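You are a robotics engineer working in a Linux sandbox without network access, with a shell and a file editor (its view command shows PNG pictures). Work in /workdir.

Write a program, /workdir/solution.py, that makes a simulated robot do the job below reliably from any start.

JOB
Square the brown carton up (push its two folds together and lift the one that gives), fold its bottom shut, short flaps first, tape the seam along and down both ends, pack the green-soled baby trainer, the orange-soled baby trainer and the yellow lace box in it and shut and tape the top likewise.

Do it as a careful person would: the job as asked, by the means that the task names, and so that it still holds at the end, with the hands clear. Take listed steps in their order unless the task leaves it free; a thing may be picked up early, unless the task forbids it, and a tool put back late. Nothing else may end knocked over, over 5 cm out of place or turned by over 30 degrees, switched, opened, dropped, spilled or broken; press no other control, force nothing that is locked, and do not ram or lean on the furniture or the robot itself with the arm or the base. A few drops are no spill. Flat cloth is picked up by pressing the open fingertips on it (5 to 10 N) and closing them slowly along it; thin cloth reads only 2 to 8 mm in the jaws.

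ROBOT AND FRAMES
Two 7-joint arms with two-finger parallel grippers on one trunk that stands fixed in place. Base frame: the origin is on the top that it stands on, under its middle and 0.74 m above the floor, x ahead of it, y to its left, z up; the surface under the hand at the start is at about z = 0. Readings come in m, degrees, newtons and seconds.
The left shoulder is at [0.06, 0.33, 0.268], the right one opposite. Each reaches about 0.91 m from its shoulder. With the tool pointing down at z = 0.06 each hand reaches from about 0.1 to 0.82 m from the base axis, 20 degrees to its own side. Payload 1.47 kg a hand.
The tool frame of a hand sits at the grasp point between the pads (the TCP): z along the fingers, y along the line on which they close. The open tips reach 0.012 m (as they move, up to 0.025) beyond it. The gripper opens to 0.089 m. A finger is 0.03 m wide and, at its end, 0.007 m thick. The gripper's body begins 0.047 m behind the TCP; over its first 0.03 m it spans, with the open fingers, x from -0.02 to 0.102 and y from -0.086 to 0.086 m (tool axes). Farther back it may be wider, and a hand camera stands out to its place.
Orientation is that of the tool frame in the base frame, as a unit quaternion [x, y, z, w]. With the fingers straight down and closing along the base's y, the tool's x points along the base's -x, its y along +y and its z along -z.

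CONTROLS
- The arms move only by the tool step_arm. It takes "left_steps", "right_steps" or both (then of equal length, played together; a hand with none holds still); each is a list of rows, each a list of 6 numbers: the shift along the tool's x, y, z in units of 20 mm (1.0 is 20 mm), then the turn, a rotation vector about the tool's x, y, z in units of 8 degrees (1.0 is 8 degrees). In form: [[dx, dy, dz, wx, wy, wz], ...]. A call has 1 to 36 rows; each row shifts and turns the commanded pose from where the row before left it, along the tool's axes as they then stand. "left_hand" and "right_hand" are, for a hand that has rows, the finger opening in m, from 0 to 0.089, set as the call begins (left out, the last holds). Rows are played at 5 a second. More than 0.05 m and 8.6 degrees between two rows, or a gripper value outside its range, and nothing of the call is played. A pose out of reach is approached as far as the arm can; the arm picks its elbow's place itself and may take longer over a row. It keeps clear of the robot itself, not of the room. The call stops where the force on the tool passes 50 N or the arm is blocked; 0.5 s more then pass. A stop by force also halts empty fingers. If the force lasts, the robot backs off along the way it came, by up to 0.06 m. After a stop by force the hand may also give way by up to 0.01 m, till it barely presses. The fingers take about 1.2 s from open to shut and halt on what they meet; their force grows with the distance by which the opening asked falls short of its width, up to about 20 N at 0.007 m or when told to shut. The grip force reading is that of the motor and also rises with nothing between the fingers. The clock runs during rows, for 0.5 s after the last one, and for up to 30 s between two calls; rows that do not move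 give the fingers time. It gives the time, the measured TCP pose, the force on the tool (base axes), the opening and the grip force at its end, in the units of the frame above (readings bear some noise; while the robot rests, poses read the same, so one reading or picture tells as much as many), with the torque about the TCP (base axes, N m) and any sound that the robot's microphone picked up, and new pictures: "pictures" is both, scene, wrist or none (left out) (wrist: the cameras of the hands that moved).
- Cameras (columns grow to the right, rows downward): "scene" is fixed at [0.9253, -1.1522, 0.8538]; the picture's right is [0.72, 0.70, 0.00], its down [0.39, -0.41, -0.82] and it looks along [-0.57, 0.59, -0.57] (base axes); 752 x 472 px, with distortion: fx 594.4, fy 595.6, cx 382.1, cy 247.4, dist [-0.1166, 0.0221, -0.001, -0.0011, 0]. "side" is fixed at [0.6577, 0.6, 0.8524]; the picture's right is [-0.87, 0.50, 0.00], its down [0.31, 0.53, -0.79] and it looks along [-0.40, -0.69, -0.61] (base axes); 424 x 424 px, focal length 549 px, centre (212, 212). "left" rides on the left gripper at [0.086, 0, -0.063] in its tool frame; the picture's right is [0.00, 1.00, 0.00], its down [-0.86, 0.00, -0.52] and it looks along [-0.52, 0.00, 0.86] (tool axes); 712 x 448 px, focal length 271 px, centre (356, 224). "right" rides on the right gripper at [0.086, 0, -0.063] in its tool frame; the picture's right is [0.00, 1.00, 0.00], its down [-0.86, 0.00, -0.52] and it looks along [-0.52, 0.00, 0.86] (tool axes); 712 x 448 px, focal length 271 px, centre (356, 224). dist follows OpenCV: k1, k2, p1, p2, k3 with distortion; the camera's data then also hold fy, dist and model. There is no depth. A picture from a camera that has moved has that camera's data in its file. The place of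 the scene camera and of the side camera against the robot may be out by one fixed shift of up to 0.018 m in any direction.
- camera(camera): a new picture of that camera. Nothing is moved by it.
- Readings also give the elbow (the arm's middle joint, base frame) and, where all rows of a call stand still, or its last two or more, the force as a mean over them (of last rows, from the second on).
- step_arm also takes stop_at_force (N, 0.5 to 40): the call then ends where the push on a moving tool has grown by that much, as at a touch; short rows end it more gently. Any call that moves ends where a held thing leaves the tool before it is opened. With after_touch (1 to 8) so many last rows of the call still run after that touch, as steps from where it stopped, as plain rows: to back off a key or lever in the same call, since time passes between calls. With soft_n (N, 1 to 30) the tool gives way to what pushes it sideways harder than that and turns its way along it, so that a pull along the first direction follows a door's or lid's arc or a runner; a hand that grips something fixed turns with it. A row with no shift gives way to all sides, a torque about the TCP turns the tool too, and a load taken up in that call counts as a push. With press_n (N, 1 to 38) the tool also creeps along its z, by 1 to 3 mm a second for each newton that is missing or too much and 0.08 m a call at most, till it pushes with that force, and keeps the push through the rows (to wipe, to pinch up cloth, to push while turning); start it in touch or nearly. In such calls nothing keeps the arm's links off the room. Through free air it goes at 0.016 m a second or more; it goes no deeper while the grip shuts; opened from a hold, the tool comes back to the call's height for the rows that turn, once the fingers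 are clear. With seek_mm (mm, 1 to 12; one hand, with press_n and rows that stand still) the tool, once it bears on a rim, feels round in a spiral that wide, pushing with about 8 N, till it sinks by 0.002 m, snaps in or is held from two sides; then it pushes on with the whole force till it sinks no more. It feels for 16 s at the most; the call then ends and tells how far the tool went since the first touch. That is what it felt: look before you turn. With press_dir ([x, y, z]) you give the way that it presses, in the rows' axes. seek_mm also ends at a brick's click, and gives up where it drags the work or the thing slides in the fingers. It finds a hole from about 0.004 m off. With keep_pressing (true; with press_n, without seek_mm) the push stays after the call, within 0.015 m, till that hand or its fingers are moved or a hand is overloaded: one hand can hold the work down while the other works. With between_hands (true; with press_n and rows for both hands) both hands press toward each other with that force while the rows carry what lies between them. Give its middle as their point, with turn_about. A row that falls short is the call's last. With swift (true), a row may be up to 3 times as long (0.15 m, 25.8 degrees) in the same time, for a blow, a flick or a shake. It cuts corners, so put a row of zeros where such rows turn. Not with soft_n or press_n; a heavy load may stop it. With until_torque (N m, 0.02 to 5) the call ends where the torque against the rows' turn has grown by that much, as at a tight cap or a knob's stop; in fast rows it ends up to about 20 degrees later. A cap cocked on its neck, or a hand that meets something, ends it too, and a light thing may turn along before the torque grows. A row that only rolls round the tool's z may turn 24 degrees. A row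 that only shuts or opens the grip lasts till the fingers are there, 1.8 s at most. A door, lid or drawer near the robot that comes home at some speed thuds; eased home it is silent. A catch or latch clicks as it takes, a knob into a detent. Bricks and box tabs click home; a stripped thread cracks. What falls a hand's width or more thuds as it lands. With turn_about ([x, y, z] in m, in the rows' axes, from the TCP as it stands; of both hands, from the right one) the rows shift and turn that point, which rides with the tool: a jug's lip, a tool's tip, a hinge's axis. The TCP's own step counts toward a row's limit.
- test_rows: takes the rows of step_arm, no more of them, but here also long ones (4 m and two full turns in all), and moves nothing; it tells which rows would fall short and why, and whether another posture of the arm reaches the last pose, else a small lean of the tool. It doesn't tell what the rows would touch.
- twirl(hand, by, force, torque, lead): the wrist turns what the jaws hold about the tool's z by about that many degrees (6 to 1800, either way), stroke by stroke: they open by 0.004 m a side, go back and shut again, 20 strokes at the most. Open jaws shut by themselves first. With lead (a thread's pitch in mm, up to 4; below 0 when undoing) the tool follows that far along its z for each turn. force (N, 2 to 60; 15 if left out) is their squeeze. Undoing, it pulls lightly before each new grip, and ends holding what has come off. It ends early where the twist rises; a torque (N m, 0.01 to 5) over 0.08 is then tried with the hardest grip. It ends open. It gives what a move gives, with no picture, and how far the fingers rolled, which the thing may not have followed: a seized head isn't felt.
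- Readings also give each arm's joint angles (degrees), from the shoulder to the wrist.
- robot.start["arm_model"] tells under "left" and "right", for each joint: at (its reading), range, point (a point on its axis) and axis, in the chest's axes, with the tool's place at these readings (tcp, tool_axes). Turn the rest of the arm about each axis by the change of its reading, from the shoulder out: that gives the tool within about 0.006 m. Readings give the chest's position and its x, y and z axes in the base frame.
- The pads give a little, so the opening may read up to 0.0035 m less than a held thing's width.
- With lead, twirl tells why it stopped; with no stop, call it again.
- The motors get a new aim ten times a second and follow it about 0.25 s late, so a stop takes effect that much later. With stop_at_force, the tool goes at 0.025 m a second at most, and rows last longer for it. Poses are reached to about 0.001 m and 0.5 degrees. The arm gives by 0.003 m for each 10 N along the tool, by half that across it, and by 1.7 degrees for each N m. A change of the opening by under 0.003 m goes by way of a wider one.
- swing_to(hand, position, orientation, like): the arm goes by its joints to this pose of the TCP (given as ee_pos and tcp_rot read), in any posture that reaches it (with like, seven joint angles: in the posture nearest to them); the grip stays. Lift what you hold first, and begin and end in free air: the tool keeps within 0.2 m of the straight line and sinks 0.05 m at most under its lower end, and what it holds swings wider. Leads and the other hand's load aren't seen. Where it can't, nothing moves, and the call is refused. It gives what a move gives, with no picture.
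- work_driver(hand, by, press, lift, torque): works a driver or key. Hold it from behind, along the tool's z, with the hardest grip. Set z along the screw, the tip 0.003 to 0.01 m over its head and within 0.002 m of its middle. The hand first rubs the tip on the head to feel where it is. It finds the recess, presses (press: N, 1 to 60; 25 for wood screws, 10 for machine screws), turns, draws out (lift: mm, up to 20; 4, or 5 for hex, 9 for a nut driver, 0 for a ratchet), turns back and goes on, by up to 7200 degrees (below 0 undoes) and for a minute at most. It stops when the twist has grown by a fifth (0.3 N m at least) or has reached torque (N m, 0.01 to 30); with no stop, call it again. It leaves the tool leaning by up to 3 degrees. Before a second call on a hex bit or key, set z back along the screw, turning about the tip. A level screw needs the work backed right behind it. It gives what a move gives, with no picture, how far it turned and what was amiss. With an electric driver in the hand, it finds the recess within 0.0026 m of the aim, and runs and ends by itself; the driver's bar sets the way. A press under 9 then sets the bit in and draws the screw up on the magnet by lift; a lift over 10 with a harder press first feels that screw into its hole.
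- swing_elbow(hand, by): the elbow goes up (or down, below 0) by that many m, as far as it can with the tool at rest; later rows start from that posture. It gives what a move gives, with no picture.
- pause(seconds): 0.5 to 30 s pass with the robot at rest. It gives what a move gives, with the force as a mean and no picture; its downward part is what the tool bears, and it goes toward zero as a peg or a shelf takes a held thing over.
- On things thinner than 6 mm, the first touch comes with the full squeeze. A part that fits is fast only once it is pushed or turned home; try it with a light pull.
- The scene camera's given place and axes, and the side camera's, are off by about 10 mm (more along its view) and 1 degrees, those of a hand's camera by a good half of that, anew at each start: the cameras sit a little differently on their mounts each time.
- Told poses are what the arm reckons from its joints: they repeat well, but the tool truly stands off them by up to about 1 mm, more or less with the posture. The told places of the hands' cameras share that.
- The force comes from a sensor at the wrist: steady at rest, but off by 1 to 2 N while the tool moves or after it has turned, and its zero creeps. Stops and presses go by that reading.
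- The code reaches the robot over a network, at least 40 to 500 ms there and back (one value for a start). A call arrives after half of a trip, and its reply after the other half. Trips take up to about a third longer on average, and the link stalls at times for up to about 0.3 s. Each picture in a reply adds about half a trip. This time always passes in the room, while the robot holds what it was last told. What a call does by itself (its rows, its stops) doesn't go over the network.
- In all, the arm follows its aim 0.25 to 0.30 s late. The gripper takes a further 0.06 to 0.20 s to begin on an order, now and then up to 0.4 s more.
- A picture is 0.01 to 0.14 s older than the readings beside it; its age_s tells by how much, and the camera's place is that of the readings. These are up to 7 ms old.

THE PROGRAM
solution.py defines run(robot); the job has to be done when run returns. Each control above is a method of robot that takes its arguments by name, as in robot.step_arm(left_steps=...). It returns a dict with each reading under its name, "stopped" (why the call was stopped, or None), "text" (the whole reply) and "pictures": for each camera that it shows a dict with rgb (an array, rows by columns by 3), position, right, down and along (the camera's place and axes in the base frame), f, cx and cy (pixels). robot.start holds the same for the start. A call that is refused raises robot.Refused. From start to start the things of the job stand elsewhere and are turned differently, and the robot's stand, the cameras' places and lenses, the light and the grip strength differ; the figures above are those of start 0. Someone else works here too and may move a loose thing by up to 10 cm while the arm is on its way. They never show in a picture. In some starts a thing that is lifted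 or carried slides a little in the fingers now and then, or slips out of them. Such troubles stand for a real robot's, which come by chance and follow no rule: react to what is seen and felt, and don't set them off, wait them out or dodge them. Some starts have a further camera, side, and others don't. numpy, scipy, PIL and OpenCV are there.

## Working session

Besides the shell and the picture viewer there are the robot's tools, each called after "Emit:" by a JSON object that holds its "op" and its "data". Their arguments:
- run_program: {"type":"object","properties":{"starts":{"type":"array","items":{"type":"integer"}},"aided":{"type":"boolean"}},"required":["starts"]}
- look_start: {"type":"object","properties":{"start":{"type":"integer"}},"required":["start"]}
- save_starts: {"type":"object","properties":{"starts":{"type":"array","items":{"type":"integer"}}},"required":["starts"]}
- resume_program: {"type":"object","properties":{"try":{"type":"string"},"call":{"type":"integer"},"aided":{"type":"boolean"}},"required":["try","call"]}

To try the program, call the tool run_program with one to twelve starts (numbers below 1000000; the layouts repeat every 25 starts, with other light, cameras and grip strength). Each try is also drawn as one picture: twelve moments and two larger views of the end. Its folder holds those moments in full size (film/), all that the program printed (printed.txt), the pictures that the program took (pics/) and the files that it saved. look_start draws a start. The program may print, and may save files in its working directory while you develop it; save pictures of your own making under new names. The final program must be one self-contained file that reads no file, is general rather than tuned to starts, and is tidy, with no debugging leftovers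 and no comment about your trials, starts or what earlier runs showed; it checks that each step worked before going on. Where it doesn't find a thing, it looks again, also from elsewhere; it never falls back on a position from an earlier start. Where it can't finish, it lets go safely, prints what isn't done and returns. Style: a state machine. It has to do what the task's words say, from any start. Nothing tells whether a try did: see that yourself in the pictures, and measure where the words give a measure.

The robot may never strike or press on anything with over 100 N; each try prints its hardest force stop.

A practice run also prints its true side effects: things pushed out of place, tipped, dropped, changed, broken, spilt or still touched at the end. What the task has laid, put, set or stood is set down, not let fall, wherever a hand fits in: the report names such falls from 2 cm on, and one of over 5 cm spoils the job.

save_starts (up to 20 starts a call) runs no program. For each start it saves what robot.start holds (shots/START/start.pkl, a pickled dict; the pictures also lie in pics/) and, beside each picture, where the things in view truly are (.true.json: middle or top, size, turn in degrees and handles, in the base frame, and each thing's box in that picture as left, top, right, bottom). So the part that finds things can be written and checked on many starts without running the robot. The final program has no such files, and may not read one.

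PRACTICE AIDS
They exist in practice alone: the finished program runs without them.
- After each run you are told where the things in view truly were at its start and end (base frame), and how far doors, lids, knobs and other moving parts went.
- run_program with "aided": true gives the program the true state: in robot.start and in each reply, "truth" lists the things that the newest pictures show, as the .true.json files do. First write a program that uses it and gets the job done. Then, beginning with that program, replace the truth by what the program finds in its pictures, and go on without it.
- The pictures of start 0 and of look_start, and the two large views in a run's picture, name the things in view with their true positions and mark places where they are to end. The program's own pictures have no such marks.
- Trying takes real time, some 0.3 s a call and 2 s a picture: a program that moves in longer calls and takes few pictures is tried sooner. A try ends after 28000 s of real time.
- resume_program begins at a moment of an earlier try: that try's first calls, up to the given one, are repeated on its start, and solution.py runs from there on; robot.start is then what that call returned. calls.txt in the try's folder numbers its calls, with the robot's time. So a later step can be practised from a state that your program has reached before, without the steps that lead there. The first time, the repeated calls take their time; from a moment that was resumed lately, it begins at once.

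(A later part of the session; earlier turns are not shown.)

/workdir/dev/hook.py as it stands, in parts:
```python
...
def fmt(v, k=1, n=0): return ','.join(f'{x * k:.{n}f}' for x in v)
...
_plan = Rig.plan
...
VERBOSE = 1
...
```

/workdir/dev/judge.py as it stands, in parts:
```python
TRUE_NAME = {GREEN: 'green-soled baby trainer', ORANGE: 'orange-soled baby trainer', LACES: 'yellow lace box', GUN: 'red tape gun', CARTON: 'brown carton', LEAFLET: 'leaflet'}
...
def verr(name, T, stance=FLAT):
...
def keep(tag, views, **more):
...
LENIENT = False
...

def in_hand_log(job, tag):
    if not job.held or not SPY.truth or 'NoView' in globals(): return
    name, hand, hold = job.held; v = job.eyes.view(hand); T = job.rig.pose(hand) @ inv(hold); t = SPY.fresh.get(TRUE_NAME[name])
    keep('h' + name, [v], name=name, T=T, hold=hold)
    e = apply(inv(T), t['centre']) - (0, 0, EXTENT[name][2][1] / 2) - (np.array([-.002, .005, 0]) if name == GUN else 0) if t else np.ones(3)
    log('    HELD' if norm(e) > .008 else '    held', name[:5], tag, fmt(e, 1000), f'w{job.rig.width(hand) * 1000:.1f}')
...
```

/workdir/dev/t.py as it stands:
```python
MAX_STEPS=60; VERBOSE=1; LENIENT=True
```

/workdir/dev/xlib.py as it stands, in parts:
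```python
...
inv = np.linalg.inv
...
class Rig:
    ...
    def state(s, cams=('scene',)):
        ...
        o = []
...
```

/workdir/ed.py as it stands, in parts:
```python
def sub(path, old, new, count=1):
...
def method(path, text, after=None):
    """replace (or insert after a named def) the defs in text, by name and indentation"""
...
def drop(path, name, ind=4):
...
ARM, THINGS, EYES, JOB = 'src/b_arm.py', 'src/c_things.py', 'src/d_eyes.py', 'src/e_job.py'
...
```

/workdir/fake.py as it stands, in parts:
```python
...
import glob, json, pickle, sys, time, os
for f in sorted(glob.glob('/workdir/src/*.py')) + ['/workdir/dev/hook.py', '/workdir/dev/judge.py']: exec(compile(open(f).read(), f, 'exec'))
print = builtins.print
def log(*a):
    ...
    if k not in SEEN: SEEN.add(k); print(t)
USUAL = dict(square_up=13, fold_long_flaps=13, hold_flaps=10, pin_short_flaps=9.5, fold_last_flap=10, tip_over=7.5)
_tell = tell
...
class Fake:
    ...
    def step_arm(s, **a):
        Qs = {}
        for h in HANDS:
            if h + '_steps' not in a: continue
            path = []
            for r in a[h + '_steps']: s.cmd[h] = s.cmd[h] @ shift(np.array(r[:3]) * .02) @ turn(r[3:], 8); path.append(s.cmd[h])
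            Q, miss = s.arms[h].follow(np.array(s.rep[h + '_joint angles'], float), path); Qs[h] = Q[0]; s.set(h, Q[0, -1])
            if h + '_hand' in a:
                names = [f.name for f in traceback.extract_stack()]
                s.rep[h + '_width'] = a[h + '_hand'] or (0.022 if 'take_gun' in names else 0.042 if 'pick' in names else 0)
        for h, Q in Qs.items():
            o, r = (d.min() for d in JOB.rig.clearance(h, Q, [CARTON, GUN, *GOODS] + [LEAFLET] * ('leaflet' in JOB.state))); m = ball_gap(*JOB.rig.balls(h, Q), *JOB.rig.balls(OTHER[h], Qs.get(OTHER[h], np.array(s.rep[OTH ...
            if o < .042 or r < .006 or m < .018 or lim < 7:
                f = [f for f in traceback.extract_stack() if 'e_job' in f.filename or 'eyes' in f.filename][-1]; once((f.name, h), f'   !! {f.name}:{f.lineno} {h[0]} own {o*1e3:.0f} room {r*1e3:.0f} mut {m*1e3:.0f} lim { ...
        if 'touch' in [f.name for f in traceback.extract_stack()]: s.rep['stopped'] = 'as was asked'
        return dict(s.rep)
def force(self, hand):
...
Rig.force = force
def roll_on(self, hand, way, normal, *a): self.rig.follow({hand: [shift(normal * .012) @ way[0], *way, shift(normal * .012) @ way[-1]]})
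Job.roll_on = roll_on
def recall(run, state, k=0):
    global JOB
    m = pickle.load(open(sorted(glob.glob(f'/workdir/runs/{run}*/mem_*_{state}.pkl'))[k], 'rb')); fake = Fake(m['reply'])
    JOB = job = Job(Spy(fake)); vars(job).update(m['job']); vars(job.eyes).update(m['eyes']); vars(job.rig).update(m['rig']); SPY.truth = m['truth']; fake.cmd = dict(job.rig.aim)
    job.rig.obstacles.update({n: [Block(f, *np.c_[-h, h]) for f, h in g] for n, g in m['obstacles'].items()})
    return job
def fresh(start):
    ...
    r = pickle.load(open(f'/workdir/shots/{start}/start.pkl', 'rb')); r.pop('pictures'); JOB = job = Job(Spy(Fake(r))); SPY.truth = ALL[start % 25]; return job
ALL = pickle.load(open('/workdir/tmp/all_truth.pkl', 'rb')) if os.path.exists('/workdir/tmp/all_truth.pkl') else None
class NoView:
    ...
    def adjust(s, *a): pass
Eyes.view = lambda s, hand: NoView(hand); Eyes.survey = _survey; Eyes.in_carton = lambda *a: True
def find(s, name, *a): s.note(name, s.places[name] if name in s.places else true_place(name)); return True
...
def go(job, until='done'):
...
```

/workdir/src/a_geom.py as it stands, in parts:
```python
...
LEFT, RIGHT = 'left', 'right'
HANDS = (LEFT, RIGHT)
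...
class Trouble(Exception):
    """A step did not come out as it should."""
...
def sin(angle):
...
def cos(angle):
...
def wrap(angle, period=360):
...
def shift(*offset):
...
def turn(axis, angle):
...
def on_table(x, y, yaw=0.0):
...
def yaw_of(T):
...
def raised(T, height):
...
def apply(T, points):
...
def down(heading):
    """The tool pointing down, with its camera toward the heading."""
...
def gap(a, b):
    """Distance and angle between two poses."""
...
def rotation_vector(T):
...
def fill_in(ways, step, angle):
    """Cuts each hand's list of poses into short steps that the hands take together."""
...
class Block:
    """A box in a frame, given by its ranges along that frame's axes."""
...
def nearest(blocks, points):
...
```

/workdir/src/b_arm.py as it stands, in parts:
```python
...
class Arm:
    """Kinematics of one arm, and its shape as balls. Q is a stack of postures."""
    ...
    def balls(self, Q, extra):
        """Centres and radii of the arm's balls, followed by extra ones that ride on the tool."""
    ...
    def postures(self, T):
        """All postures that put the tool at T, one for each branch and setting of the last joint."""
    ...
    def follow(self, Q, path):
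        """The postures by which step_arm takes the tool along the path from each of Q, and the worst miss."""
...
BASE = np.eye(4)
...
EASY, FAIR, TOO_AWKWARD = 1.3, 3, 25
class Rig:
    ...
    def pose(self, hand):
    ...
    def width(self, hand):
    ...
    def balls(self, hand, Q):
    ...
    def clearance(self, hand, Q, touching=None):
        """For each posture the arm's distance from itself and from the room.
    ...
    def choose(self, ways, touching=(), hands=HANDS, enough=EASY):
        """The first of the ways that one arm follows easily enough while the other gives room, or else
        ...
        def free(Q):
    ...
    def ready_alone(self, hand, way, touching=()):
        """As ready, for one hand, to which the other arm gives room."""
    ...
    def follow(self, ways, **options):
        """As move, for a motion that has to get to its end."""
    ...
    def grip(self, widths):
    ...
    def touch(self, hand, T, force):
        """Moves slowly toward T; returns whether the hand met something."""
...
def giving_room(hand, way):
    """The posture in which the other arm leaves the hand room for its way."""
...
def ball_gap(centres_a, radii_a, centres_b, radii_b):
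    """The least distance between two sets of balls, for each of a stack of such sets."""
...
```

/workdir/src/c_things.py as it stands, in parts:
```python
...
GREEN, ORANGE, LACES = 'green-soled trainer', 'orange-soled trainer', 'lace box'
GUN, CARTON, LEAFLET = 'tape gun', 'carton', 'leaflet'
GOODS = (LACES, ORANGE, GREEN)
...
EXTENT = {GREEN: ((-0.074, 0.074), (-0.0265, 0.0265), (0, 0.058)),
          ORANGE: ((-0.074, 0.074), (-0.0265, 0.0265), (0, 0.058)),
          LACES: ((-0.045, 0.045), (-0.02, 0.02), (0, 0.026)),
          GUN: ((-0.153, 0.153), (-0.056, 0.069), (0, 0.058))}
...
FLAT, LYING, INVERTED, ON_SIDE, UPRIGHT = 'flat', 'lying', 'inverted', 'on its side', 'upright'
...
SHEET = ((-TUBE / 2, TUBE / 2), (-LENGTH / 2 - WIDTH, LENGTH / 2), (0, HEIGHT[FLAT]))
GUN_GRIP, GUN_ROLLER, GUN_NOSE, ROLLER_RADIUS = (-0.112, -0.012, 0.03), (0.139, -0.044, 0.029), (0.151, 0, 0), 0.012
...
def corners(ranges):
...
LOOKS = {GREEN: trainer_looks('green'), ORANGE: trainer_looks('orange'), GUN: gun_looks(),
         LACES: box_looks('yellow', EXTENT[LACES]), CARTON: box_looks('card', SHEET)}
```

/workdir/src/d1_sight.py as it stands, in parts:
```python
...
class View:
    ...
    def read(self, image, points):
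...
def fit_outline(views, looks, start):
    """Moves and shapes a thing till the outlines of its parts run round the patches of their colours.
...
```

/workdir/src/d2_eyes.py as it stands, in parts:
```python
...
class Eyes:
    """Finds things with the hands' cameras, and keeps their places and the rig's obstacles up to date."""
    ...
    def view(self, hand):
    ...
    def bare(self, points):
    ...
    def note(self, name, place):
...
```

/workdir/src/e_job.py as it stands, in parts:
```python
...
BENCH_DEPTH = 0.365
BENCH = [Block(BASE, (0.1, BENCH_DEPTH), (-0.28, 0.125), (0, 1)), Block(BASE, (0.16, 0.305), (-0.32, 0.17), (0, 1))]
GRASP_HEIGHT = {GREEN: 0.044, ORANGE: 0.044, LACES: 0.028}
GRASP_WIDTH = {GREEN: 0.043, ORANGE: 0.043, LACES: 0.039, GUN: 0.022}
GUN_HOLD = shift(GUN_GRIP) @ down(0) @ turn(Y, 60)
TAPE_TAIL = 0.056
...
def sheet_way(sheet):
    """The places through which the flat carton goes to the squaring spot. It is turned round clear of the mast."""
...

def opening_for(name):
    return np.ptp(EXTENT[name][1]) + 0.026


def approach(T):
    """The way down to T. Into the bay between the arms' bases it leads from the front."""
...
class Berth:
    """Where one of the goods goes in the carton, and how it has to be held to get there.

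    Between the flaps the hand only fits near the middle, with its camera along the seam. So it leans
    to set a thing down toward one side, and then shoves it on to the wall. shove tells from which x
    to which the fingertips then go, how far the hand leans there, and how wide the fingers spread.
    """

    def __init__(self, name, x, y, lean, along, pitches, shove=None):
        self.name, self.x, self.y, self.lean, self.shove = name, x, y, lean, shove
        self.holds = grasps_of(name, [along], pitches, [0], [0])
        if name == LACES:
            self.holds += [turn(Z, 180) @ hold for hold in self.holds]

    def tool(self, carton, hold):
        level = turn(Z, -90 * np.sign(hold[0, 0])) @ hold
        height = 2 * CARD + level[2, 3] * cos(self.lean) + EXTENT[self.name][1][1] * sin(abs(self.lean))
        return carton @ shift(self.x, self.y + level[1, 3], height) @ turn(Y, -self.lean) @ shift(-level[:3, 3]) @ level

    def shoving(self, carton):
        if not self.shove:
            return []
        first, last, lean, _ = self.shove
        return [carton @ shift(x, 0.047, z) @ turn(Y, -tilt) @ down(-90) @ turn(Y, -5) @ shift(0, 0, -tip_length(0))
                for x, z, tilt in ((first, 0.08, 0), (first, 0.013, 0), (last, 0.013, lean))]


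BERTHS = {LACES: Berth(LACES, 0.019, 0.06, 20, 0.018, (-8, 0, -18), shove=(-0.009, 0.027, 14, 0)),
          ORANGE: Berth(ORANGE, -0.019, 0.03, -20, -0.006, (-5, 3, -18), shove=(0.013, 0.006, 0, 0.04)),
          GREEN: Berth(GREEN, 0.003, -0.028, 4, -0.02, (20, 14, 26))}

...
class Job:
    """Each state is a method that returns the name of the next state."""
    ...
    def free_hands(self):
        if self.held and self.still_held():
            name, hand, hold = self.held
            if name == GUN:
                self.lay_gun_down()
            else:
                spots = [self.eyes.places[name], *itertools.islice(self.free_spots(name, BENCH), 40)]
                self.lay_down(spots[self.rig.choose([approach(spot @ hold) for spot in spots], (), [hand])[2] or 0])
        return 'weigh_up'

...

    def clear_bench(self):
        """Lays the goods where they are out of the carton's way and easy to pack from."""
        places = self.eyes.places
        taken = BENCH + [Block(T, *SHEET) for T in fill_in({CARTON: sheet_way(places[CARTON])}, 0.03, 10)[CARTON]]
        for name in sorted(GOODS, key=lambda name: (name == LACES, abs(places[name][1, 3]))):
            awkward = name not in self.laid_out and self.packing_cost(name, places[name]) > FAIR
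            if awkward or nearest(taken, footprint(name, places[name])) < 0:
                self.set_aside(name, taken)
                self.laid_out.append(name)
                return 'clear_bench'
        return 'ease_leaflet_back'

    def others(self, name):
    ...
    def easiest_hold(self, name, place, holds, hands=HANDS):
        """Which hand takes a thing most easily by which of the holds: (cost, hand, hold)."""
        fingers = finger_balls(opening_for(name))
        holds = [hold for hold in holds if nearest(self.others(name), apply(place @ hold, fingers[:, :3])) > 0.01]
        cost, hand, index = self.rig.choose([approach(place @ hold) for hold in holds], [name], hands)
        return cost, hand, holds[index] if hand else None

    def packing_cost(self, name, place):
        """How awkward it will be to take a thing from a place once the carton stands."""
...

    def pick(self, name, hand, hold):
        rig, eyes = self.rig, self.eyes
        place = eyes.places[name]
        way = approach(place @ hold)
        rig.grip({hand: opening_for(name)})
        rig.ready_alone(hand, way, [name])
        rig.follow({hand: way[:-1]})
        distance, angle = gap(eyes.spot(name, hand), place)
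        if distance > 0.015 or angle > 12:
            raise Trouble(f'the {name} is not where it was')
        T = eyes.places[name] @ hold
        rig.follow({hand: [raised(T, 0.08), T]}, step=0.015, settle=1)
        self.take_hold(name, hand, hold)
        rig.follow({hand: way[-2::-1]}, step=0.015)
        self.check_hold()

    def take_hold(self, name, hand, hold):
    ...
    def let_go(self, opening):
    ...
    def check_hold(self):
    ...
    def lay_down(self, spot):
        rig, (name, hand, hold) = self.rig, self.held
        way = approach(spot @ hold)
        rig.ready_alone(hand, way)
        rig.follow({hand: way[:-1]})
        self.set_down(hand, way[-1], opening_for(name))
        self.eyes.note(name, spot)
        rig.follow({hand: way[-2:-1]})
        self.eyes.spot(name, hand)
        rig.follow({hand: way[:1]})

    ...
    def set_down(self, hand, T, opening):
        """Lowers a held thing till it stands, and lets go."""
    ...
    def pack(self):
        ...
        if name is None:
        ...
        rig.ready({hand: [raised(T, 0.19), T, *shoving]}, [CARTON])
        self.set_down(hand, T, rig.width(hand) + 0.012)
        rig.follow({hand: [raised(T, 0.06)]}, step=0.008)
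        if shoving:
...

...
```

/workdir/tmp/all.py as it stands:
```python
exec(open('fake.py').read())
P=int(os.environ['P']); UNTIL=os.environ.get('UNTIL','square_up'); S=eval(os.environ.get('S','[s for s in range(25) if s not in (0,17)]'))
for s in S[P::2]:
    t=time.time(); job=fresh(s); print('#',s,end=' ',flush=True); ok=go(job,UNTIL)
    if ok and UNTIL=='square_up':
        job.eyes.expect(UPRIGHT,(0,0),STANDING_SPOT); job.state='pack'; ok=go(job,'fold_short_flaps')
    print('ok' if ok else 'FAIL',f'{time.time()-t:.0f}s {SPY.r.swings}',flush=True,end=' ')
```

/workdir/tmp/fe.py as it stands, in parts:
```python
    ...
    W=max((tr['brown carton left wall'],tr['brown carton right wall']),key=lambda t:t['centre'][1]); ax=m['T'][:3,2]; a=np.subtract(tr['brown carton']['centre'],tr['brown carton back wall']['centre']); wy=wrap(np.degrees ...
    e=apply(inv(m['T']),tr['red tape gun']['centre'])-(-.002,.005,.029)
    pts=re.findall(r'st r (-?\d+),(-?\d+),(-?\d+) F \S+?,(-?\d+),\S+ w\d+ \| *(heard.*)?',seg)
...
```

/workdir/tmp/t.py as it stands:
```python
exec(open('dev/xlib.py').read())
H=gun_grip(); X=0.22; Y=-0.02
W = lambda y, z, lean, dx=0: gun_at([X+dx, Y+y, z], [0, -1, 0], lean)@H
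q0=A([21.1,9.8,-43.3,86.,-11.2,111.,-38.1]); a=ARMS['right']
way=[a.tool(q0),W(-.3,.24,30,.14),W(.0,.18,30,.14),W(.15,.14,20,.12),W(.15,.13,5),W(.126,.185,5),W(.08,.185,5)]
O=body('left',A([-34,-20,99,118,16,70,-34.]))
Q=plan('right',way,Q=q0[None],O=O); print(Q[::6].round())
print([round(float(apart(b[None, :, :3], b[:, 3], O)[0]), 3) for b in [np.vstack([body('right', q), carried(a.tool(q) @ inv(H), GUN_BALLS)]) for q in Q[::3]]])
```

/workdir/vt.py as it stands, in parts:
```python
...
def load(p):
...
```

```bash
cd /workdir && python3 - <<'EOF'
from ed import *
sub(JOB,"Block(BASE, (0.16, 0.305), (-0.32, 0.17), (0, 1))","Block(BASE, (0.19, 0.275), (-0.32, 0.16), (0, 1))")
sub(JOB,"GUN_HOLD = shift","GRASP_OPENING = 0.066\nGUN_HOLD = shift")
method(JOB,'''
def grasps_of(name, along=None, pitches=(0, 15, -15, 30, -30, 45), headings=(0, 180), leans=(0,)):
    """Poses of the tool in a thing's frame that hold it across its width, the plainest first; by default the firm ones."""
    along = along or [0 if name == LACES else -0.012]
    return [shift(x, 0, GRASP_HEIGHT[name] + 0.02 * abs(sin(lean))) @ turn(X, lean) @ down(heading) @ turn(Y, pitch)
            for lean in leans for pitch in pitches for x in along for heading in headings]
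''')
drop(JOB,'opening_for',0)
sub(JOB,"opening_for(name)","GRASP_OPENING",3)
method(THINGS,'''
def footprint(name, pose, margin=0.0):
    """Points spread over the patch of table that a thing covers."""
    along, across, _ = np.add(EXTENT[name], (-margin, margin))
    return apply(pose, corners((np.linspace(*along, 9), np.linspace(*across, 4), [0.01])))
''')
sub(JOB,"fingers[:, :3])) > 0.01]","fingers[:, :3])) > 0.002]")
sub(JOB,"def __init__(self, name, x, y, lean, along, pitches, shove=None):\n        self.name, self.x, self.y, self.lean, self.shove = name, x, y, lean, shove",
        "def __init__(self, name, yaw, x, y, lean, along, pitches, shove=None):\n        self.name, self.yaw, self.x, self.y, self.lean, self.shove = name, yaw, x, y, lean, shove")
sub(JOB,"Where one of the goods goes in the carton, and how it has to be held to get there.","Where one of the goods goes in the carton, how it has to be held for that, and the yaw at which it waits.")
sub(JOB,"Berth(LACES, 0.019","Berth(LACES, 0, 0.019"); sub(JOB,"Berth(ORANGE, -0.019","Berth(ORANGE, 0, -0.019"); sub(JOB,"Berth(GREEN, 0.003","Berth(GREEN, 180, 0.003")
method(JOB,'''
    def bench(self):
        """The room that the work on the carton needs."""
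        sheets = fill_in({CARTON: sheet_way(self.eyes.places[CARTON])}, 0.03, 10)[CARTON] if self.eyes.stance == FLAT else []
        return BENCH + [Block(T, *SHEET) for T in sheets]
''',after='survey')
method(JOB,'''
    def clear_bench(self):
        """Lays the goods in a row beside the bench, the outermost first and the lace box last."""
        places = self.eyes.places
        waiting = [name for name in GOODS if name not in self.laid_out or nearest(self.bench(), footprint(name, places[name])) < 0]
        if not waiting:
            return 'ease_leaflet_back'
        self.set_aside(max(waiting, key=lambda name: (name != LACES, places[name][1, 3])))
        return 'clear_bench'
''')
method(JOB,'''
    def grasp(self, name, hand, hold, onward=()):
        """Closes the hand on one of the goods, looking on the way down whether it still lies there."""
        rig, eyes = self.rig, self.eyes
        place = eyes.places[name]
        way = approach(place @ hold)
        rig.grip({hand: GRASP_OPENING})
        rig.ready_alone(hand, [*way, *onward], [name])
        rig.follow({hand: way[:-1]})
        distance, angle = gap(eyes.spot(name, hand), place)
        if distance > 0.015 or angle > 12:
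            raise Trouble(f'the {name} is not where it was')
        for height in (0.042, 0):
            rig.follow({hand: [raised(eyes.places[name] @ hold, height)]}, step=0.005, stop_at_force=7)
            if not eyes.lies_still(name, hand):
                raise Trouble(f'the {name} is not where it was')
        self.take_hold(name, hand, hold)
''',after='packing_cost')
method(JOB,'''
    def pick(self, name, hand, hold):
        self.grasp(name, hand, hold)
        self.rig.follow({hand: approach(self.rig.aim[hand])[::-1]}, step=0.015)
        self.check_hold()
''')
method(JOB,'''
    def is_free(self, name, spot, room):
        return self.eyes.bare(footprint(name, spot, 0.016)) and nearest(self.others(name), footprint(name, spot)) > room
''',after='check_hold')
method(JOB,'''
    def free_spots(self, name):
        """Places beside the bench with room all round, those first that keep to the row and leave most of it free."""
        bench = self.bench()
        spots = sorted(itertools.product(np.arange(0.2, 0.5, 0.01), np.arange(0.1, 0.375, 0.01), range(-90, 91, 15)),
                       key=lambda spot: ((spot[0] - 0.315) / 0.04) ** 2 - spot[1] / 0.02 + (spot[2] / 20) ** 2)
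        offered = []
        for x, y, yaw in spots:
            spot = on_table(x, y, BERTHS[name].yaw + yaw)
            if (self.is_free(name, spot, 0.026) and nearest(bench, footprint(name, spot)) > 0.012
                    and all(np.any(np.greater(gap(spot, T), (0.025, 10))) for T in offered)):
                offered.append(spot)
                yield spot

    def easiest_move(self, name):
        """Which hand best carries a thing by which firm hold to which free spot; None if every way is awkward."""
        takings = [self.easiest_hold(name, self.eyes.places[name], [hold], [hand]) for hand in HANDS for hold in grasps_of(name)]
        takings.sort(key=lambda taking: taking[0])
        limit, best = 5 * FAIR, None
        for rank, spot in enumerate(self.free_spots(name)):
            if takings[0][0] + rank / 2 + EASY > limit:
                break
            spot_cost = rank / 2 + self.packing_cost(name, spot)
            for cost, hand, hold in takings:
                if cost + spot_cost < limit:
                    cost += spot_cost + self.easiest_hold(name, spot, [hold], [hand])[0]
                    if cost < limit:
                        limit, best = cost, (hand, hold, spot)
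        return best

    def set_aside(self, name):
        """Carries one of the goods to a spot from where it is easy to pack, or else drags it out into the open."""
        move = self.easiest_move(name)
        if move:
            hand, hold, spot = move
            self.pick(name, hand, hold)
            self.lay_down(spot)
            self.laid_out.append(name)
        else:
            self.draw_out(name)

    def draw_out(self, name):
        """Drags a thing away from the arms' bases and the mast. On the table any hold will do."""
        rig, place = self.rig, self.eyes.places[name]
        posts = np.array([np.zeros(2), *(arm.shoulder[:2] for arm in rig.arms.values())])
        spots = [shift(0.075 * cos(heading), 0.075 * sin(heading), 0) @ place for heading in range(-100, 101, 20)]
        spot = max((T for T in spots if self.is_free(name, T, 0.015)), key=lambda T: norm(T[:2, 3] - posts, axis=1).min(), default=None)
        if spot is None:
            raise Trouble(f'the {name} is hemmed in')
        holds = grasps_of(name, (0, 0.024, -0.024), leans=(0, 15, -15))
        _, hand, index = rig.choose([approach(place @ hold) + approach(spot @ hold)[::-1] for hold in holds], [name], enough=FAIR)
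        if not hand:
            raise Trouble(f'no hand gets at the {name}')
        self.grasp(name, hand, holds[index], approach(spot @ holds[index])[::-1])
        rig.follow({hand: [spot @ holds[index]]}, step=0.005, stop_at_force=15)
        self.leave_at(spot)

    def lay_down(self, spot):
        rig, (_, hand, hold) = self.rig, self.held
        way = approach(spot @ hold)
        rig.ready_alone(hand, way)
        rig.follow({hand: way[:-1]})
        self.lower(way[-1], 0.05)
        self.leave_at(spot)

    def lower(self, T, leeway):
        """Lowers the held thing till it stands, which it has to with the hand at most the leeway above T."""
        rig, (name, hand, _) = self.rig, self.held
        self.check_hold()
        if rig.move({hand: [raised(T, 0.012)]}, step=0.0055, stop_at_force=10):
            rig.touch(hand, raised(T, -0.006), 2.5)
        if rig.pose(hand)[2, 3] > T[2, 3] + leeway:
            raise Trouble(f'the {name} does not go all the way down')

    def leave_at(self, spot):
        rig, (name, hand, hold) = self.rig, self.held
        way = approach(spot @ hold)
        self.let_go(GRASP_OPENING)
        self.eyes.note(name, spot)
        rig.follow({hand: way[-2:-1]})
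        self.eyes.spot(name, hand)
        rig.follow({hand: way[:1]})
''')
drop(JOB,'set_down')
sub(JOB,"        self.set_down(hand, T, rig.width(hand) + 0.012)\n","        self.lower(T, 0.013)\n        self.let_go(rig.width(hand) + 0.012)\n")
sub(JOB,"itertools.islice(self.free_spots(name, BENCH), 40)","itertools.islice(self.free_spots(name), 40)")
method(EYES,'''
    def lies_still(self, name, hand):
        """Whether a thing right under the hand lies where it was measured."""
        fit, place, _ = fit_outline([self.view(hand)], LOOKS[name], self.places[name])
        return fit > 0.3 and gap(place, self.places[name])[0] < 0.012
''',after='spot')
sub('fake.py',"'pick' in names","'grasp' in names")
sub('fake.py',"Eyes.in_carton = lambda *a: True","Eyes.in_carton = Eyes.lies_still = lambda *a: True; Eyes.in_hand = lambda s, n, h, hold: hold")
sub('fake.py',"shift(normal * .012) @ way[-1]]})","shift(normal * .012) @ way[-1]]}); return 12")
sub('fake.py',"""def recall(""","""def told(name):
    f = getattr(Job, name)
    def g(s, *a):
        if name == 'grasp': print(a[0][0] + a[1][0].upper() + f"p{Arm(1).pitch(Arm(1).postures(shift(.35,.3,0) @ a[2])[:1])[0]:.0f}" + f"l{np.degrees(np.arcsin(a[2][2, 1])):.0f}DRAG" * (len(a) > 3), end='')
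        else: print(f">{fmt(a[0][:2, 3], 100)},{yaw_of(a[0]):.0f}", end=' ')
        return f(s, *a)
    setattr(Job, name, g)
told('grasp'); told('leave_at')
def recall(""")
EOF
UNTIL=ease_leaflet_back T=560 ./par tmp/all.py | sed 's/# /\n#/g' | cut -c1-200
```

```text
#1 gLp-30>31,37,180 oRp-15>31,29,0 lRp-0>31,21,0 ok 7s 21 
#3 gRp-15>31,34,180 oRp-15>31,26,0 lRp-0    plan grasp 5.1 mut 40 | r 1,64,94,113,-64,83,-75 o/r 146,20 lim 51
>34,18,0 ok 10s 24 
#5 gLp-30>31,37,180 oLp-30>31,29,0 lRp15>31,21,0 ok 5s 25 
#7 gRp-15>31,34,180 oRp-15>31,26,0 lRp45>34,17,-15 ok 7s 23 
#9 gRp-15>31,34,180 oRp-0>31,26,0 lRp-15>34,18,0 ok 8s 23 
#11 gLp-30>31,33,180 oLp-15>31,25,0 lRp-30>34,17,0 ok 7s 22 
#13 oRp-15>31,33,0 gRp-0>31,25,180 lRp-30>34,17,0 ok 7s 24 
#15 gRp-15>31,34,180 oRp-0>31,26,0 lRp-15>34,18,0 ok 7s 23 
#18 gRp-15>31,33,180 oRp-15>31,25,0 lRp15>34,17,0 ok 9s 23 
#20 gLp45    plan grasp 4.9 mut 420 | l 13,-37,-24,167,18,80,-140 o/r 67,38 lim 10
    route l none 6s 13,-37,-25,167,18,80,-140 > 71,34,-83,127,17,95,150 68,139,55,47,405,398 4
>31,37,180 oLp-30>31,29,0 lRp-0>31,21,0 ok 15s 29 
#22 gRp-15>31,34,180 oRp15>31,26,0 lLp-30    plan grasp 8.5 mut 227 | l 90,-18,-24,148,-23,77,-20 o/r 66,13 lim 10
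>34,18,0 ok 12s 26 
#24 gRp-15>31,33,180 oRp-0>31,25,0 lRp-15>43,10,-15 ok 8s 27 
#2 gRp-15>31,34,180 oRp-0>31,26,0 lLp45l-15DRAG    plan grasp 5.3 mut 249 | l 96,-33,-7,167,-50,74,115 o/r 64,22 lim 13
>8,16,4 lRp-30>34,17,-15 ok 42s 32 
#4 gRp-15>31,34,180 oRp-15>31,26,0 lRp-15    plan grasp 12.5 mut 28 | r 1,92,109,125,-96,103,-105 o/r 121,16 lim 24
>34,18,0 ok 8s 25 
#6 gLp45l-15DRAG    plan grasp 7.4 mut 305 | l 35,-25,18,159,-9,89,140 o/r 68,7 lim 18
>24,28,94 gLp30>31,37,180 oLp-30>31,29,0 lRp-0l15DRAG    plan grasp 9.6 mut 38 | r -9,33,81,123,-26,48,-140 o/r 107,10 lim 35
>7,16,-134 lRp-0>31,21,0 ok 37s 23 
#8 gLp-30>31,33,180 oRp15>31,25,0 lRp30>43,10,-15 ok 8s 24 
#10 gLp-30>31,37,180 oRp-15>31,29,0 lRp-15    plan grasp 13.2 mut 22 | r -11,52,93,128,-69,60,-130 o/r 125,24 lim 45
   !! pick:265 r own 125 room 24 mut 15 lim 45 q -11,52,93,128,-69,60,-130
>31,21,0 ok 8s 25 
#12 gLp-30>31,37,180 oLp-30>31,29,0 lRp-0>31,21,0 ok 5s 24 
#14 gRp15>31,34,180 oRp-0>31,26,0 lRp-15>34,18,0 ok 6s 24 
#16 gLp45    plan grasp 5.1 mut 316 | l 52,-30,2,164,-23,86,155 o/r 70,46 lim 9
>31,37,180 oLp-30>31,29,0 lRp15    plan grasp 4.5 mut 39 | r -2,50,83,111,-38,68,-80 o/r 147,23 lim 61
>31,21,0 ok 4s 25 
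#19 gLp45>31,37,180 oRp-15>31,29,0 lRp45>31,20,-15 ok 5s 28 
#21 gRp-0>28,34,180 oRp-15>31,26,0 lRp45    plan grasp 9.3 mut 29 | r -26,58,82,140,-70,16,-5 o/r 91,43 lim 41
>34,17,15 ok 6s 28 
#23 gLp-30>31,37,180 oRp-15>31,29,0 lRp15>31,21,0 ok 5s 26 
```

```bash
cd /workdir && python3 - <<'EOF'
from ed import *
sub(JOB,"Block(BASE, (0.19, 0.275), (-0.32, 0.16), (0, 1))","Block(BASE, (0.2, 0.26), (-0.31, 0.15), (0, 1))")
sub(JOB,"""        takings.sort(key=lambda taking: taking[0])
""","""        takings = sorted((taking for taking in takings if taking[0] < 2 * FAIR), key=lambda taking: taking[0])
""")
sub(JOB,"if takings[0][0] + rank / 2 + EASY > limit:","if not takings or takings[0][0] + rank / 2 + EASY > limit:")
s=open('dev/judge.py').read(); s=s[:s.index('def in_hand_log')]+'''
_fit = fit_outline
def fit_outline(*a):
    global LAST_OUT; LAST_OUT = _fit(*a); return LAST_OUT
_still, _inh = Eyes.lies_still, Eyes.in_hand
def lies_still(self, name, hand):
    ok = _still(self, name, hand); keep('s' + name, [LAST_VIEW], name=name); e = verr(name, self.places[name]); truly = norm(e[:2]) < 12; d = gap(LAST_OUT[1], self.places[name])
    log('    see' if ok and truly else '    SEE', 'still', name[:6], ok, f'q{LAST_OUT[0]:.2f} d{d[0] * 1000:.0f} a{d[1]:.0f} e', fmt(e)); return truly if LENIENT and SPY.truth else ok
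def in_hand(self, name, hand, hold):
    h = _inh(self, name, hand, hold); T = self.rig.pose(hand) @ inv(hold if h is None else h); t = SPY.fresh.get(TRUE_NAME[name]); keep('h' + name, [LAST_VIEW], name=name, T=T, hold=hold if h is None else h)
    e = apply(inv(T), t['centre']) - (-.002, .005, .029) if t else np.zeros(3); D = GUN_HOLD @ inv(hold if h is None else h)
    log('    HELD' if norm(e) > .006 or h is None else '    held', f'q{LAST_OUT[0]:.2f} pivot {rotation_vector(D)[1]:.1f} roller', fmt(apply(D, GUN_ROLLER) - GUN_ROLLER, 1000), 'e', fmt(e, 1000), f'w{self.rig.width(hand) * 1000:.1f}'); return h
Eyes.lies_still, Eyes.in_hand = lies_still, in_hand
_check = Job.check_hold
def check_hold(self):
    tag = traceback.extract_stack()[-2].name; name, hand, hold = self.held
    if tag != 'take_hold' and name != GUN and SPY.truth and 'NoView' not in globals():
        self.eyes.view(hand); t = SPY.fresh.get(TRUE_NAME[name]); e = apply(hold @ inv(self.rig.pose(hand)), t['centre']) - (0, 0, EXTENT[name][2][1] / 2) if t else np.ones(3)
        log('    HELD' if norm(e) > .008 else '    held', name[:5], tag, fmt(e, 1000), f'w{self.rig.width(hand) * 1000:.1f}')
    _check(self)
Job.check_hold = check_hold
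_roll = Job.roll_on
def roll_on(self, hand, way, normal, push, *a):
    rec = []; take = self.rig.take_in
    def t(rep): take(rep); rec.append((self.rig.force(hand) @ normal, ''.join(l for l in rep['text'].split('\\n') if l.startswith('heard'))))
    self.rig.take_in = t
    try: return _roll(self, hand, way, normal, push, *a)
    finally:
        del self.rig.take_in; log('    roll', self.eyes.stance[:3], self.state[5:10], push, f'skew {self.eyes.skew:.1f}:', *[f'{f - rec[0][0]:.1f}' + '*' * h.count('rip') + 'S' * h.count('snap') for f, h in rec[1:]])
Job.roll_on = roll_on
'''
open('dev/judge.py','w').write(s)
open('dev/t.py','w').write('MAX_STEPS=90; VERBOSE=1; LENIENT=True\n')
sub('fake.py','hold_flaps=10','hold_flaps=1')
EOF
S="[4,10,21,22,8,13]" UNTIL=done T=560 ./par tmp/all.py | sed 's/# /\n#/g' | cut -c1-200
```

```text
#4 gRp-15>31,34,180 oRp-15>31,26,0 lRp-15l15DRAG    plan grasp 10.9 mut 34 | r -17,62,96,131,-74,57,-110 o/r 105,11 lim 46
>6,16,48 lRp-0>32,18,0 lLp-8oLp-18gLp20ok 56s 141 
#21 gRp-0>28,34,180 oRp-15>31,26,0 lRp-15l15DRAG>10,15,109 lRp30>32,17,15 lLp-8oLp-18gLp26ok 39s 147 
#8 gLp-30>31,33,180 oRp15>31,25,0 lRp30>43,10,-15 lLp-8oLp-18gLp20ok 21s 142 
#10 gLp-30>31,37,180 oRp-15>31,29,0 lRp30l-15DRAG    plan grasp 15.7 mut 20 | r -24,46,89,139,-75,26,55 o/r 86,18 lim 39
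>10,16,-113 lRp-0>31,21,0 lLp-8oLp-18gLp20ok 55s 142 
#22 gRp-15>31,34,180 oRp15>31,26,0 lRp-30l15DRAG    plan grasp 8.7 mut 31 | r -24,66,92,136,-75,41,-145 o/r 99,20 lim 29
>5,17,-99 lRp-0>32,18,0 lLp-8oLp-18gLp20ok 54s 144 
#13 oRp-15>31,33,0 gRp-0>31,25,180 lRp-30>32,17,0 lLp-8oLp-18gLp20ok 19s 140 
```

```bash
cd /workdir && cat > tmp/dr.py <<'EOF'
exec(open('fake.py').read())
P=int(os.environ['P'])
for s in (4,10,22,6,2,21)[P::2]:
    job=fresh(s); go(job,'clear_bench'); rig=job.rig; place=job.eyes.places[LACES]
    for n in (GREEN,ORANGE): rig.obstacles.pop(n)
    for hand in HANDS:
      o=[]
      for a,p,h,l in itertools.product((0,.035,-.035),(-45,-30,-15,0,15,30,45,60),(0,180),(0,12,-12,24,-24)):
        if a and norm(apply(place,(a,0,0))[:2]-(.06,.33))<norm(place[:2,3]-(.06,.33))-.005: continue
        w=approach(place@grasps_of(LACES,[a],[p],[h],[l])[0]); c,tr=_plan(rig,{hand:w},[LACES],giving_room(hand,w),12)
        if tr: o.append((round(c,1),a,p,h,l))
      print(s,hand,*[fmt(np.multiply(k,(1,1000,1,1,1))) for k in sorted(o)[:7]],sep=' | ')
EOF
./par tmp/dr.py
```

```text
4 | left | 5,-35,-30,180,0 | 6,-35,-15,180,24 | 7,-35,-30,180,-12 | 10,0,-30,180,12 | 11,0,-45,180,-24 | 11,-35,-45,180,-24 | 12,-35,-15,180,12
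4 | right | 2,-35,0,180,24 | 3,-35,0,180,12 | 6,-35,15,180,24 | 6,0,-15,180,24 | 6,-35,0,180,0 | 7,-35,-15,180,24 | 7,-35,-15,180,-24
22 | left | 6,0,-30,0,-12 | 7,0,-30,0,-24 | 7,35,-15,0,12 | 7,35,-15,0,24 | 8,0,-30,0,0 | 10,0,-30,0,12 | 11,35,-30,0,-24
22 | right | 2,0,-30,0,-24 | 3,35,-15,0,-24 | 3,35,0,0,-12 | 4,35,0,0,-24 | 4,35,0,0,0 | 6,0,-15,0,-24 | 6,0,-15,0,-12
2 | left | 4,-35,60,0,24 | 7,0,60,0,24 | 7,-35,-15,180,24 | 7,-35,15,0,24 | 8,-35,45,0,12 | 9,-35,-30,180,24 | 9,-35,30,0,24
2 | right | 10,-35,-15,0,24 | 10,-35,15,180,24
10 | left | 1,35,-30,0,-24 | 5,35,-30,0,24 | 5,0,-30,0,-24 | 8,35,-30,0,12 | 8,35,-15,0,-24 | 9,35,30,180,-24 | 10,35,-30,0,0
10 | right | 1,35,-15,0,-24 | 2,35,-15,0,-12 | 2,35,0,0,-24 | 2,35,-30,0,-24 | 2,35,30,180,-24 | 4,35,0,0,-12 | 6,0,-30,0,-12
6 | left | 7,35,-30,0,0 | 7,35,-15,0,-24 | 8,35,-30,0,12 | 9,35,-45,0,24
6 | right | 1,35,0,0,-24 | 4,35,-15,0,-24 | 4,35,0,0,-12 | 5,35,15,0,-24 | 6,35,15,180,-24 | 8,35,0,0,0 | 9,35,-15,0,24
21 | left | 1,-35,60,0,24 | 2,-35,-30,180,24 | 2,-35,-30,180,-12 | 2,-35,-30,180,0 | 3,-35,-30,180,12 | 7,-35,45,0,24 | 8,-35,-45,180,24
21 | right | 0,-35,-30,180,24 | 1,-35,-15,180,12 | 1,-35,-15,180,24 | 1,-35,45,0,24 | 1,-35,-30,180,12 | 1,-35,45,0,12 | 1,-35,60,0,24
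```

```bash
cd /workdir && python3 - <<'EOF'
from ed import *
sub(JOB,"grasps_of(name, (0, 0.024, -0.024), leans=(0, 15, -15))","grasps_of(name, (0.035, -0.035), (0, 15, -15, 30, -30, 45, 60), leans=(0, 12, -12, 20, -20))")
method(JOB,'''
    def free_spots(self, name):
        """Places beside the bench with room all round, the best first, each with the cost of straying from the row."""
        bench, offered = self.bench(), []
        grid = itertools.product(np.arange(0.2, 0.5, 0.01), np.arange(0.1, 0.375, 0.01), range(-180, 180, 15))
        period = 180 if name == LACES else 360
        for cost, x, y, yaw in sorted((((x - 0.315) / 0.05) ** 2 - y / 0.03 + (wrap(yaw, period) / 20) ** 2, x, y, yaw) for x, y, yaw in grid):
            spot = on_table(x, y, BERTHS[name].yaw + yaw)
            if (self.is_free(name, spot, 0.026) and nearest(bench, footprint(name, spot)) > 0.012
                    and all(np.any(np.greater(gap(spot, T), (0.025, 10))) for _, T in offered)):
                offered.append((cost, spot))
                yield cost - offered[0][0], spot
''')
sub(JOB,"""        for rank, spot in enumerate(self.free_spots(name)):
            if not takings or takings[0][0] + rank / 2 + EASY > limit:
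                break
            spot_cost = rank / 2 + self.packing_cost(name, spot)
""","""        for spot_cost, spot in self.free_spots(name):
            if not takings or takings[0][0] + spot_cost + EASY > limit:
                break
            spot_cost += self.packing_cost(name, spot)
""")
sub(JOB,"*itertools.islice(self.free_spots(name), 40)]","*(spot for _, spot in itertools.islice(self.free_spots(name), 40))]")
EOF
S="[4,10,21,22,8,24,2,6,0,17]" UNTIL=ease_leaflet_back T=560 ./par tmp/all.py | sed 's/# /\n#/g' | cut -c1-200
```

```text
#4 gRp-15>31,34,180 oRp-15>31,26,0 lRp-0l0DRAG    plan grasp 11.6 mut 36 | r 4,84,105,112,-79,101,-110 o/r 124,10 lim 30
>6,16,48 lRp-0>32,18,0 ok 46s 25 
#21 gRp-0>31,31,180 oRp-15>31,23,0 lRp-15l12DRAG>10,15,109 lRp30>43,14,0 ok 24s 24 
#8 gLp-30>31,33,180 oRp15>31,25,0 lRp30>32,17,-180 ok 7s 23 
#2 gRp-15>31,34,180 oRp-0>31,26,0 lLp60l-20DRAG>8,16,4 lRp45>31,17,-15 ok 46s 33 
#0 oRp-30    route l none 5s -5,-44,0,132,0,92,-5 > 135,-12,-115,43,12,124,0 139,92,51,28,422,492 0
EXC clear_bench the left arm has no free way [('clear_bench', 226), ('set_aside', 328), ('lay_down', 352), ('ready_alone', 407), ('rest', 402)]
FAIL 17s 14 
#10 gLp-30>31,37,180 oRp-15>31,29,0 lRp15l20DRAG    plan grasp 18.8 mut 26 | r 4,60,83,99,-36,83,-155 o/r 147,5 lim 20
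   !! draw_out:346 r own 148 room 5 mut 25 lim 34 q 11,63,73,119,-45,59,-141
>10,16,-113    !! let_go:278 r own 148 room 5 mut 101 lim 34 q 11,63,73,119,-45,59,-141
== clear_bench 41.9s 2 swings
lRp-0>31,21,-180 ok 49s 24 
#22 gRp-15>31,34,180 oRp15>31,26,0 lRp15l-12DRAG    plan grasp 13.8 mut 23 | r 20,50,78,98,-54,95,-150 o/r 134,16 lim 25
>5,17,-99 lRp-0>32,18,-180 ok 44s 26 
#24 gRp-15>31,33,180 oRp-0>31,25,0 lRp-15>32,17,0 ok 10s 27 
#6 gLp30l-20DRAG>24,28,94 gRp-15>31,34,180 oRp-0>31,26,0 lRp-0l0DRAG    plan grasp 10.9 mut 31 | r 2,74,99,112,-72,92,-110 o/r 135,15 lim 40
>7,16,-134 lRp-0>32,18,-180 ok 51s 27 
#17 EXC clear_bench the orange-soled trainer is hemmed in [('clear_bench', 226), ('set_aside', 331), ('draw_out', 340)]
FAIL 0s 12 
```

```bash
cd /workdir && cat > tmp/dr.py <<'EOF'
exec(open('fake.py').read())
P=int(os.environ['P'])
for s,(a,p,h,l) in ((4,(-.035,0,180,12)),(10,(.035,-15,0,-12)),(22,(.035,0,0,-12)),(6,(.035,0,0,-12)))[P::2]:
    job=fresh(s); go(job,'clear_bench'); rig=job.rig; place=job.eyes.places[LACES]; hand=RIGHT
    for k in range(2):
      hold=grasps_of(LACES,[a],[p],[h],[l])[0]; o=[]
      for d in ((0,0),(0,-.06),(.02,-.055),(.04,-.06)):
        w=approach(place@hold)+(approach(shift(*d,0)@place@hold)[::-1] if any(d) else []); c,tr=_plan(rig,{hand:w},[LACES],giving_room(hand,w),30)
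        if tr is None: o.append('none'); continue
        g=ball_gap(*rig.balls(LEFT,tr[LEFT]),*rig.balls(RIGHT,tr[RIGHT])); r=rig.clearance(hand,tr[hand],[LACES])[1]
        o.append(f'{c:.0f} m{g.min()*1e3:.0f}@{g.argmin()} r{r.min()*1e3:.0f}@{r.argmin()}/{len(g)}')
      print(s,*o,sep=' | ')
      while len(job.laid_out)<2: job.clear_bench()
EOF
./par tmp/dr.py
```

```text
4 | 3 m46@8 r24@8/13 | 12 m46@8 r5@14/27 | 8 m46@8 r10@14/26 | 11 m46@8 r5@15/27
gRp-15>31,34,180 oRp-15>31,26,0 4 | 3 m46@8 r24@8/13 | 12 m46@8 r5@14/27 | 8 m46@8 r10@14/26 | 11 m46@8 r5@15/27
22 | 3 m46@7 r31@8/13 | none | none | none
gRp-15>31,34,180 oRp15>31,26,0 22 | 3 m46@7 r31@8/13 | none | none | none
10 | 1 m63@9 r26@7/12 | none | none | none
gLp-30>31,37,180 oRp-15>31,29,0 10 | 1 m63@9 r26@7/12 | none | none | none
6 | 4 m43@8 r28@8/13 | 9 m43@8 r9@14/26 | 6 m43@8 r14@14/26 | 9 m43@8 r9@15/26
gLp30l-20DRAG>24,28,94 gRp-15>31,34,180 oRp-0>31,26,0 6 | 4 m43@8 r28@8/13 | 9 m43@8 r9@14/26 | 6 m43@8 r14@14/26 | 8 m43@8 r9@15/26
```

```bash
cd /workdir && sed -i 's/for d in ((0,0),(0,-.06),(.02,-.055),(.04,-.06))/for d in ((.07,-.04),(.1,-.04),(.13,-.06),(.16,-.07),(.16,-.04))/; s/for k in range(2)/for k in range(1)/; /while len(job.laid/d; s/; hand=RIGHT/; hand=RIGHT; [rig.obstacles.pop(n) for n in (GREEN,ORANGE)]/' tmp/dr.py && ./par tmp/dr.py
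```

```text
4 | 3 m46@8 r24@8/26 | 3 m46@8 r24@8/26 | 9 m46@8 r8@17/26 | 7 m46@8 r11@17/23 | 3 m46@8 r24@8/23
22 | 22 m46@7 r-5@15/26 | 11 m46@7 r5@15/26 | 17 m46@7 r-1@15/26 | 16 m46@7 r0@15/23 | 5 m46@7 r15@15/23
10 | 14 m63@9 r0@14/23 | 5 m63@9 r11@14/23 | 7 m63@9 r9@14/21 | 5 m63@9 r11@14/22 | 2 m63@9 r21@13/22
6 | 4 m43@8 r28@8/25 | 4 m43@8 r28@8/25 | 5 m43@8 r17@17/25 | 4 m43@8 r20@17/23 | 4 m43@8 r28@8/23
```

```bash
cd /workdir && python3 - <<'EOF'
from ed import *
method(JOB,'''
    def takings(self, name, holds):
        """The ways to take a thing where it lies, as (cost, hand, hold), the easiest first."""
        found = [self.easiest_hold(name, self.eyes.places[name], [hold], [hand]) for hand in HANDS for hold in holds]
        return sorted((taking for taking in found if taking[1]), key=lambda taking: taking[0])
''',after='easiest_hold')
sub(JOB,"""        takings = [self.easiest_hold(name, self.eyes.places[name], [hold], [hand]) for hand in HANDS for hold in grasps_of(name)]
        takings = sorted((taking for taking in takings if taking[0] < 2 * FAIR), key=lambda taking: taking[0])
""","""        takings = [taking for taking in self.takings(name, grasps_of(name)) if taking[0] < 2 * FAIR]
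""")
method(JOB,'''
    def draw_out(self, name):
        """Drags a thing away from the nearest arm's base by its far end. On the table a poor hold will do."""
        rig, place = self.rig, self.eyes.places[name]

        def openness(T):
            return min(norm(T[:2, 3] - arm.shoulder[:2]) for arm in rig.arms.values())

        def dragging(hold, spot):
            return approach(place @ hold) + approach(spot @ hold)[::-1]

        end = max(0.035, -0.035, key=lambda along: openness(place @ shift(along, 0, 0)))
        takings = self.takings(name, grasps_of(name, [end], range(-45, 61, 15), leans=(0, 12, -12, 20, -20)))
        holds = sorted((hold for _, _, hold in takings[:8]), key=lambda hold: abs(hold[2, 1]))
        spots = [shift(length * cos(heading), length * sin(heading), 0) @ place for length in (0.08, 0.14) for heading in range(-90, 91, 15)]
        drags = [(hold, T) for hold in holds for T in spots if openness(T) > openness(place) + 0.055 and self.is_free(name, T, 0.015)]
        _, hand, index = rig.choose([dragging(*drag) for drag in drags], [name], enough=FAIR)
        if not hand:
            raise Trouble(f'no hand gets at the {name}')
        hold, spot = drags[index]
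        self.grasp(name, hand, hold, approach(spot @ hold)[::-1])
        rig.follow({hand: [spot @ hold]}, step=0.005, stop_at_force=15)
        self.leave_at(spot)
''')
sub(JOB,"""        def dragging(hold, spot):
            return approach(place @ hold) + approach(spot @ hold)[::-1]

""","")
sub(JOB,"[dragging(*drag) for drag in drags]","[approach(place @ hold) + approach(T @ hold)[::-1] for hold, T in drags]")
import pickle
A=pickle.load(open('tmp/all_truth.pkl','rb')); A[17]['red tape gun']=A[0]['red tape gun']; pickle.dump(A,open('tmp/all_truth.pkl','wb'))
EOF
S="[4,10,21,22,2,6]" UNTIL=ease_leaflet_back T=560 ./par tmp/all.py | sed 's/# /\n#/g' | cut -c1-200
```

```text
#4 gRp-15>31,34,180 oRp-15>31,26,0 lRp0l20DRAG>16,18,48 lRp-15>32,18,0 ok 45s 25 
#21 gRp-0>31,31,180 oRp-15>31,23,0 lRp45l0DRAG>12,16,109 lRp30>43,14,0 ok 32s 26 
#2 gRp-15>31,34,180 oRp-0>31,26,0 lLp60l-20DRAG>6,14,4 == clear_bench 41.9s 6 swings
lRp-15>32,18,-180 ok 51s 33 
#10 gLp-30>31,37,180 oRp-15>31,29,0 lRp-15l12DRAG>19,18,-113 lRp-0>31,21,-180 ok 33s 26 
#22 gRp-15>31,34,180 oRp15>31,26,0 EXC clear_bench no hand gets at the lace box [('clear_bench', 226), ('set_aside', 335), ('draw_out', 351)]
FAIL 44s 21 
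#6 gLp30l-20DRAG>24,26,94 gLp30>31,37,180 oLp-30>31,29,0 lRp0l20DRAG>17,19,-134 lRp-0>31,21,-180 ok 68s 25 
```

```bash
cd /workdir && python3 - <<'EOF'
from ed import *
method(JOB,'''
    def draw_out(self, name):
        """Drags a thing away from the nearest arm's base by its far end. On the table a poor hold will do."""
        rig, place = self.rig, self.eyes.places[name]

        def openness(T):
            return min(norm(T[:2, 3] - arm.shoulder[:2]) for arm in rig.arms.values())

        end = max(0.035, -0.035, key=lambda along: openness(place @ shift(along, 0, 0)))
        spots = [shift(length * cos(heading), length * sin(heading), 0) @ place for length in (0.08, 0.15) for heading in range(-90, 91, 15)]
        spots = [spot for spot in spots if openness(spot) > openness(place) + 0.04 and self.is_free(name, spot, 0.012)]
        limit, best = TOO_AWKWARD, None
        for cost, hand, hold in self.takings(name, grasps_of(name, [end], range(-45, 61, 15), leans=(0, 12, -12, 20, -20))):
            leaning = (hold[2, 1] / 0.2) ** 2
            if cost + leaning + EASY < limit:
                cost, found, index = rig.choose([approach(place @ hold) + approach(spot @ hold)[::-1] for spot in spots], [name], [hand], FAIR)
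                if found and cost + leaning < limit:
                    limit, best = cost + leaning, (hand, hold, spots[index])
        if not best:
            raise Trouble(f'no hand gets at the {name}')
        hand, hold, spot = best
        self.grasp(name, hand, hold, approach(spot @ hold)[::-1])
        rig.follow({hand: [spot @ hold]}, step=0.005, stop_at_force=15)
        self.leave_at(spot)
''')
EOF
S="[4,10,21,22,2,6]" UNTIL=ease_leaflet_back T=560 ./par tmp/all.py | sed 's/# /\n#/g' | cut -c1-200
```

```text
#4 gRp-15>31,34,180 oRp-15>31,26,0 lRp0l20DRAG>17,18,48 lRp-0>32,18,0 ok 33s 25 
#21 gRp-0>31,31,180 oRp-15>31,23,0 lRp45l-12DRAG>10,15,109 lRp30>43,14,0 ok 34s 25 
#2 gRp-15>31,34,180 oRp-0>31,26,0 lLp60l-20DRAG>8,15,4 lRp-15>32,18,-180 ok 39s 33 
#10 gLp-30>31,37,180 oRp-15>31,29,0 lRp-15l12DRAG>14,20,-113 lRp-15>31,21,-180 ok 30s 25 
#22 gRp-15>31,34,180 oRp15>31,26,0 lRp-0l12DRAG    plan grasp 5.2 mut 46 | r -3,66,93,111,-55,79,-155 o/r 142,15 lim 19
>14,18,-99 lRp-0>32,18,-180 ok 33s 26 
#6 gLp30l-20DRAG>24,26,94 gLp30>31,37,180 oLp-30>31,29,0 lRp0l20DRAG>11,18,-134 lRp-15>31,21,-180 ok 56s 25 
```

```bash
cd /workdir && ./mk judge t && cp -r src tmp/src_060
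```

```text
(no output)
```

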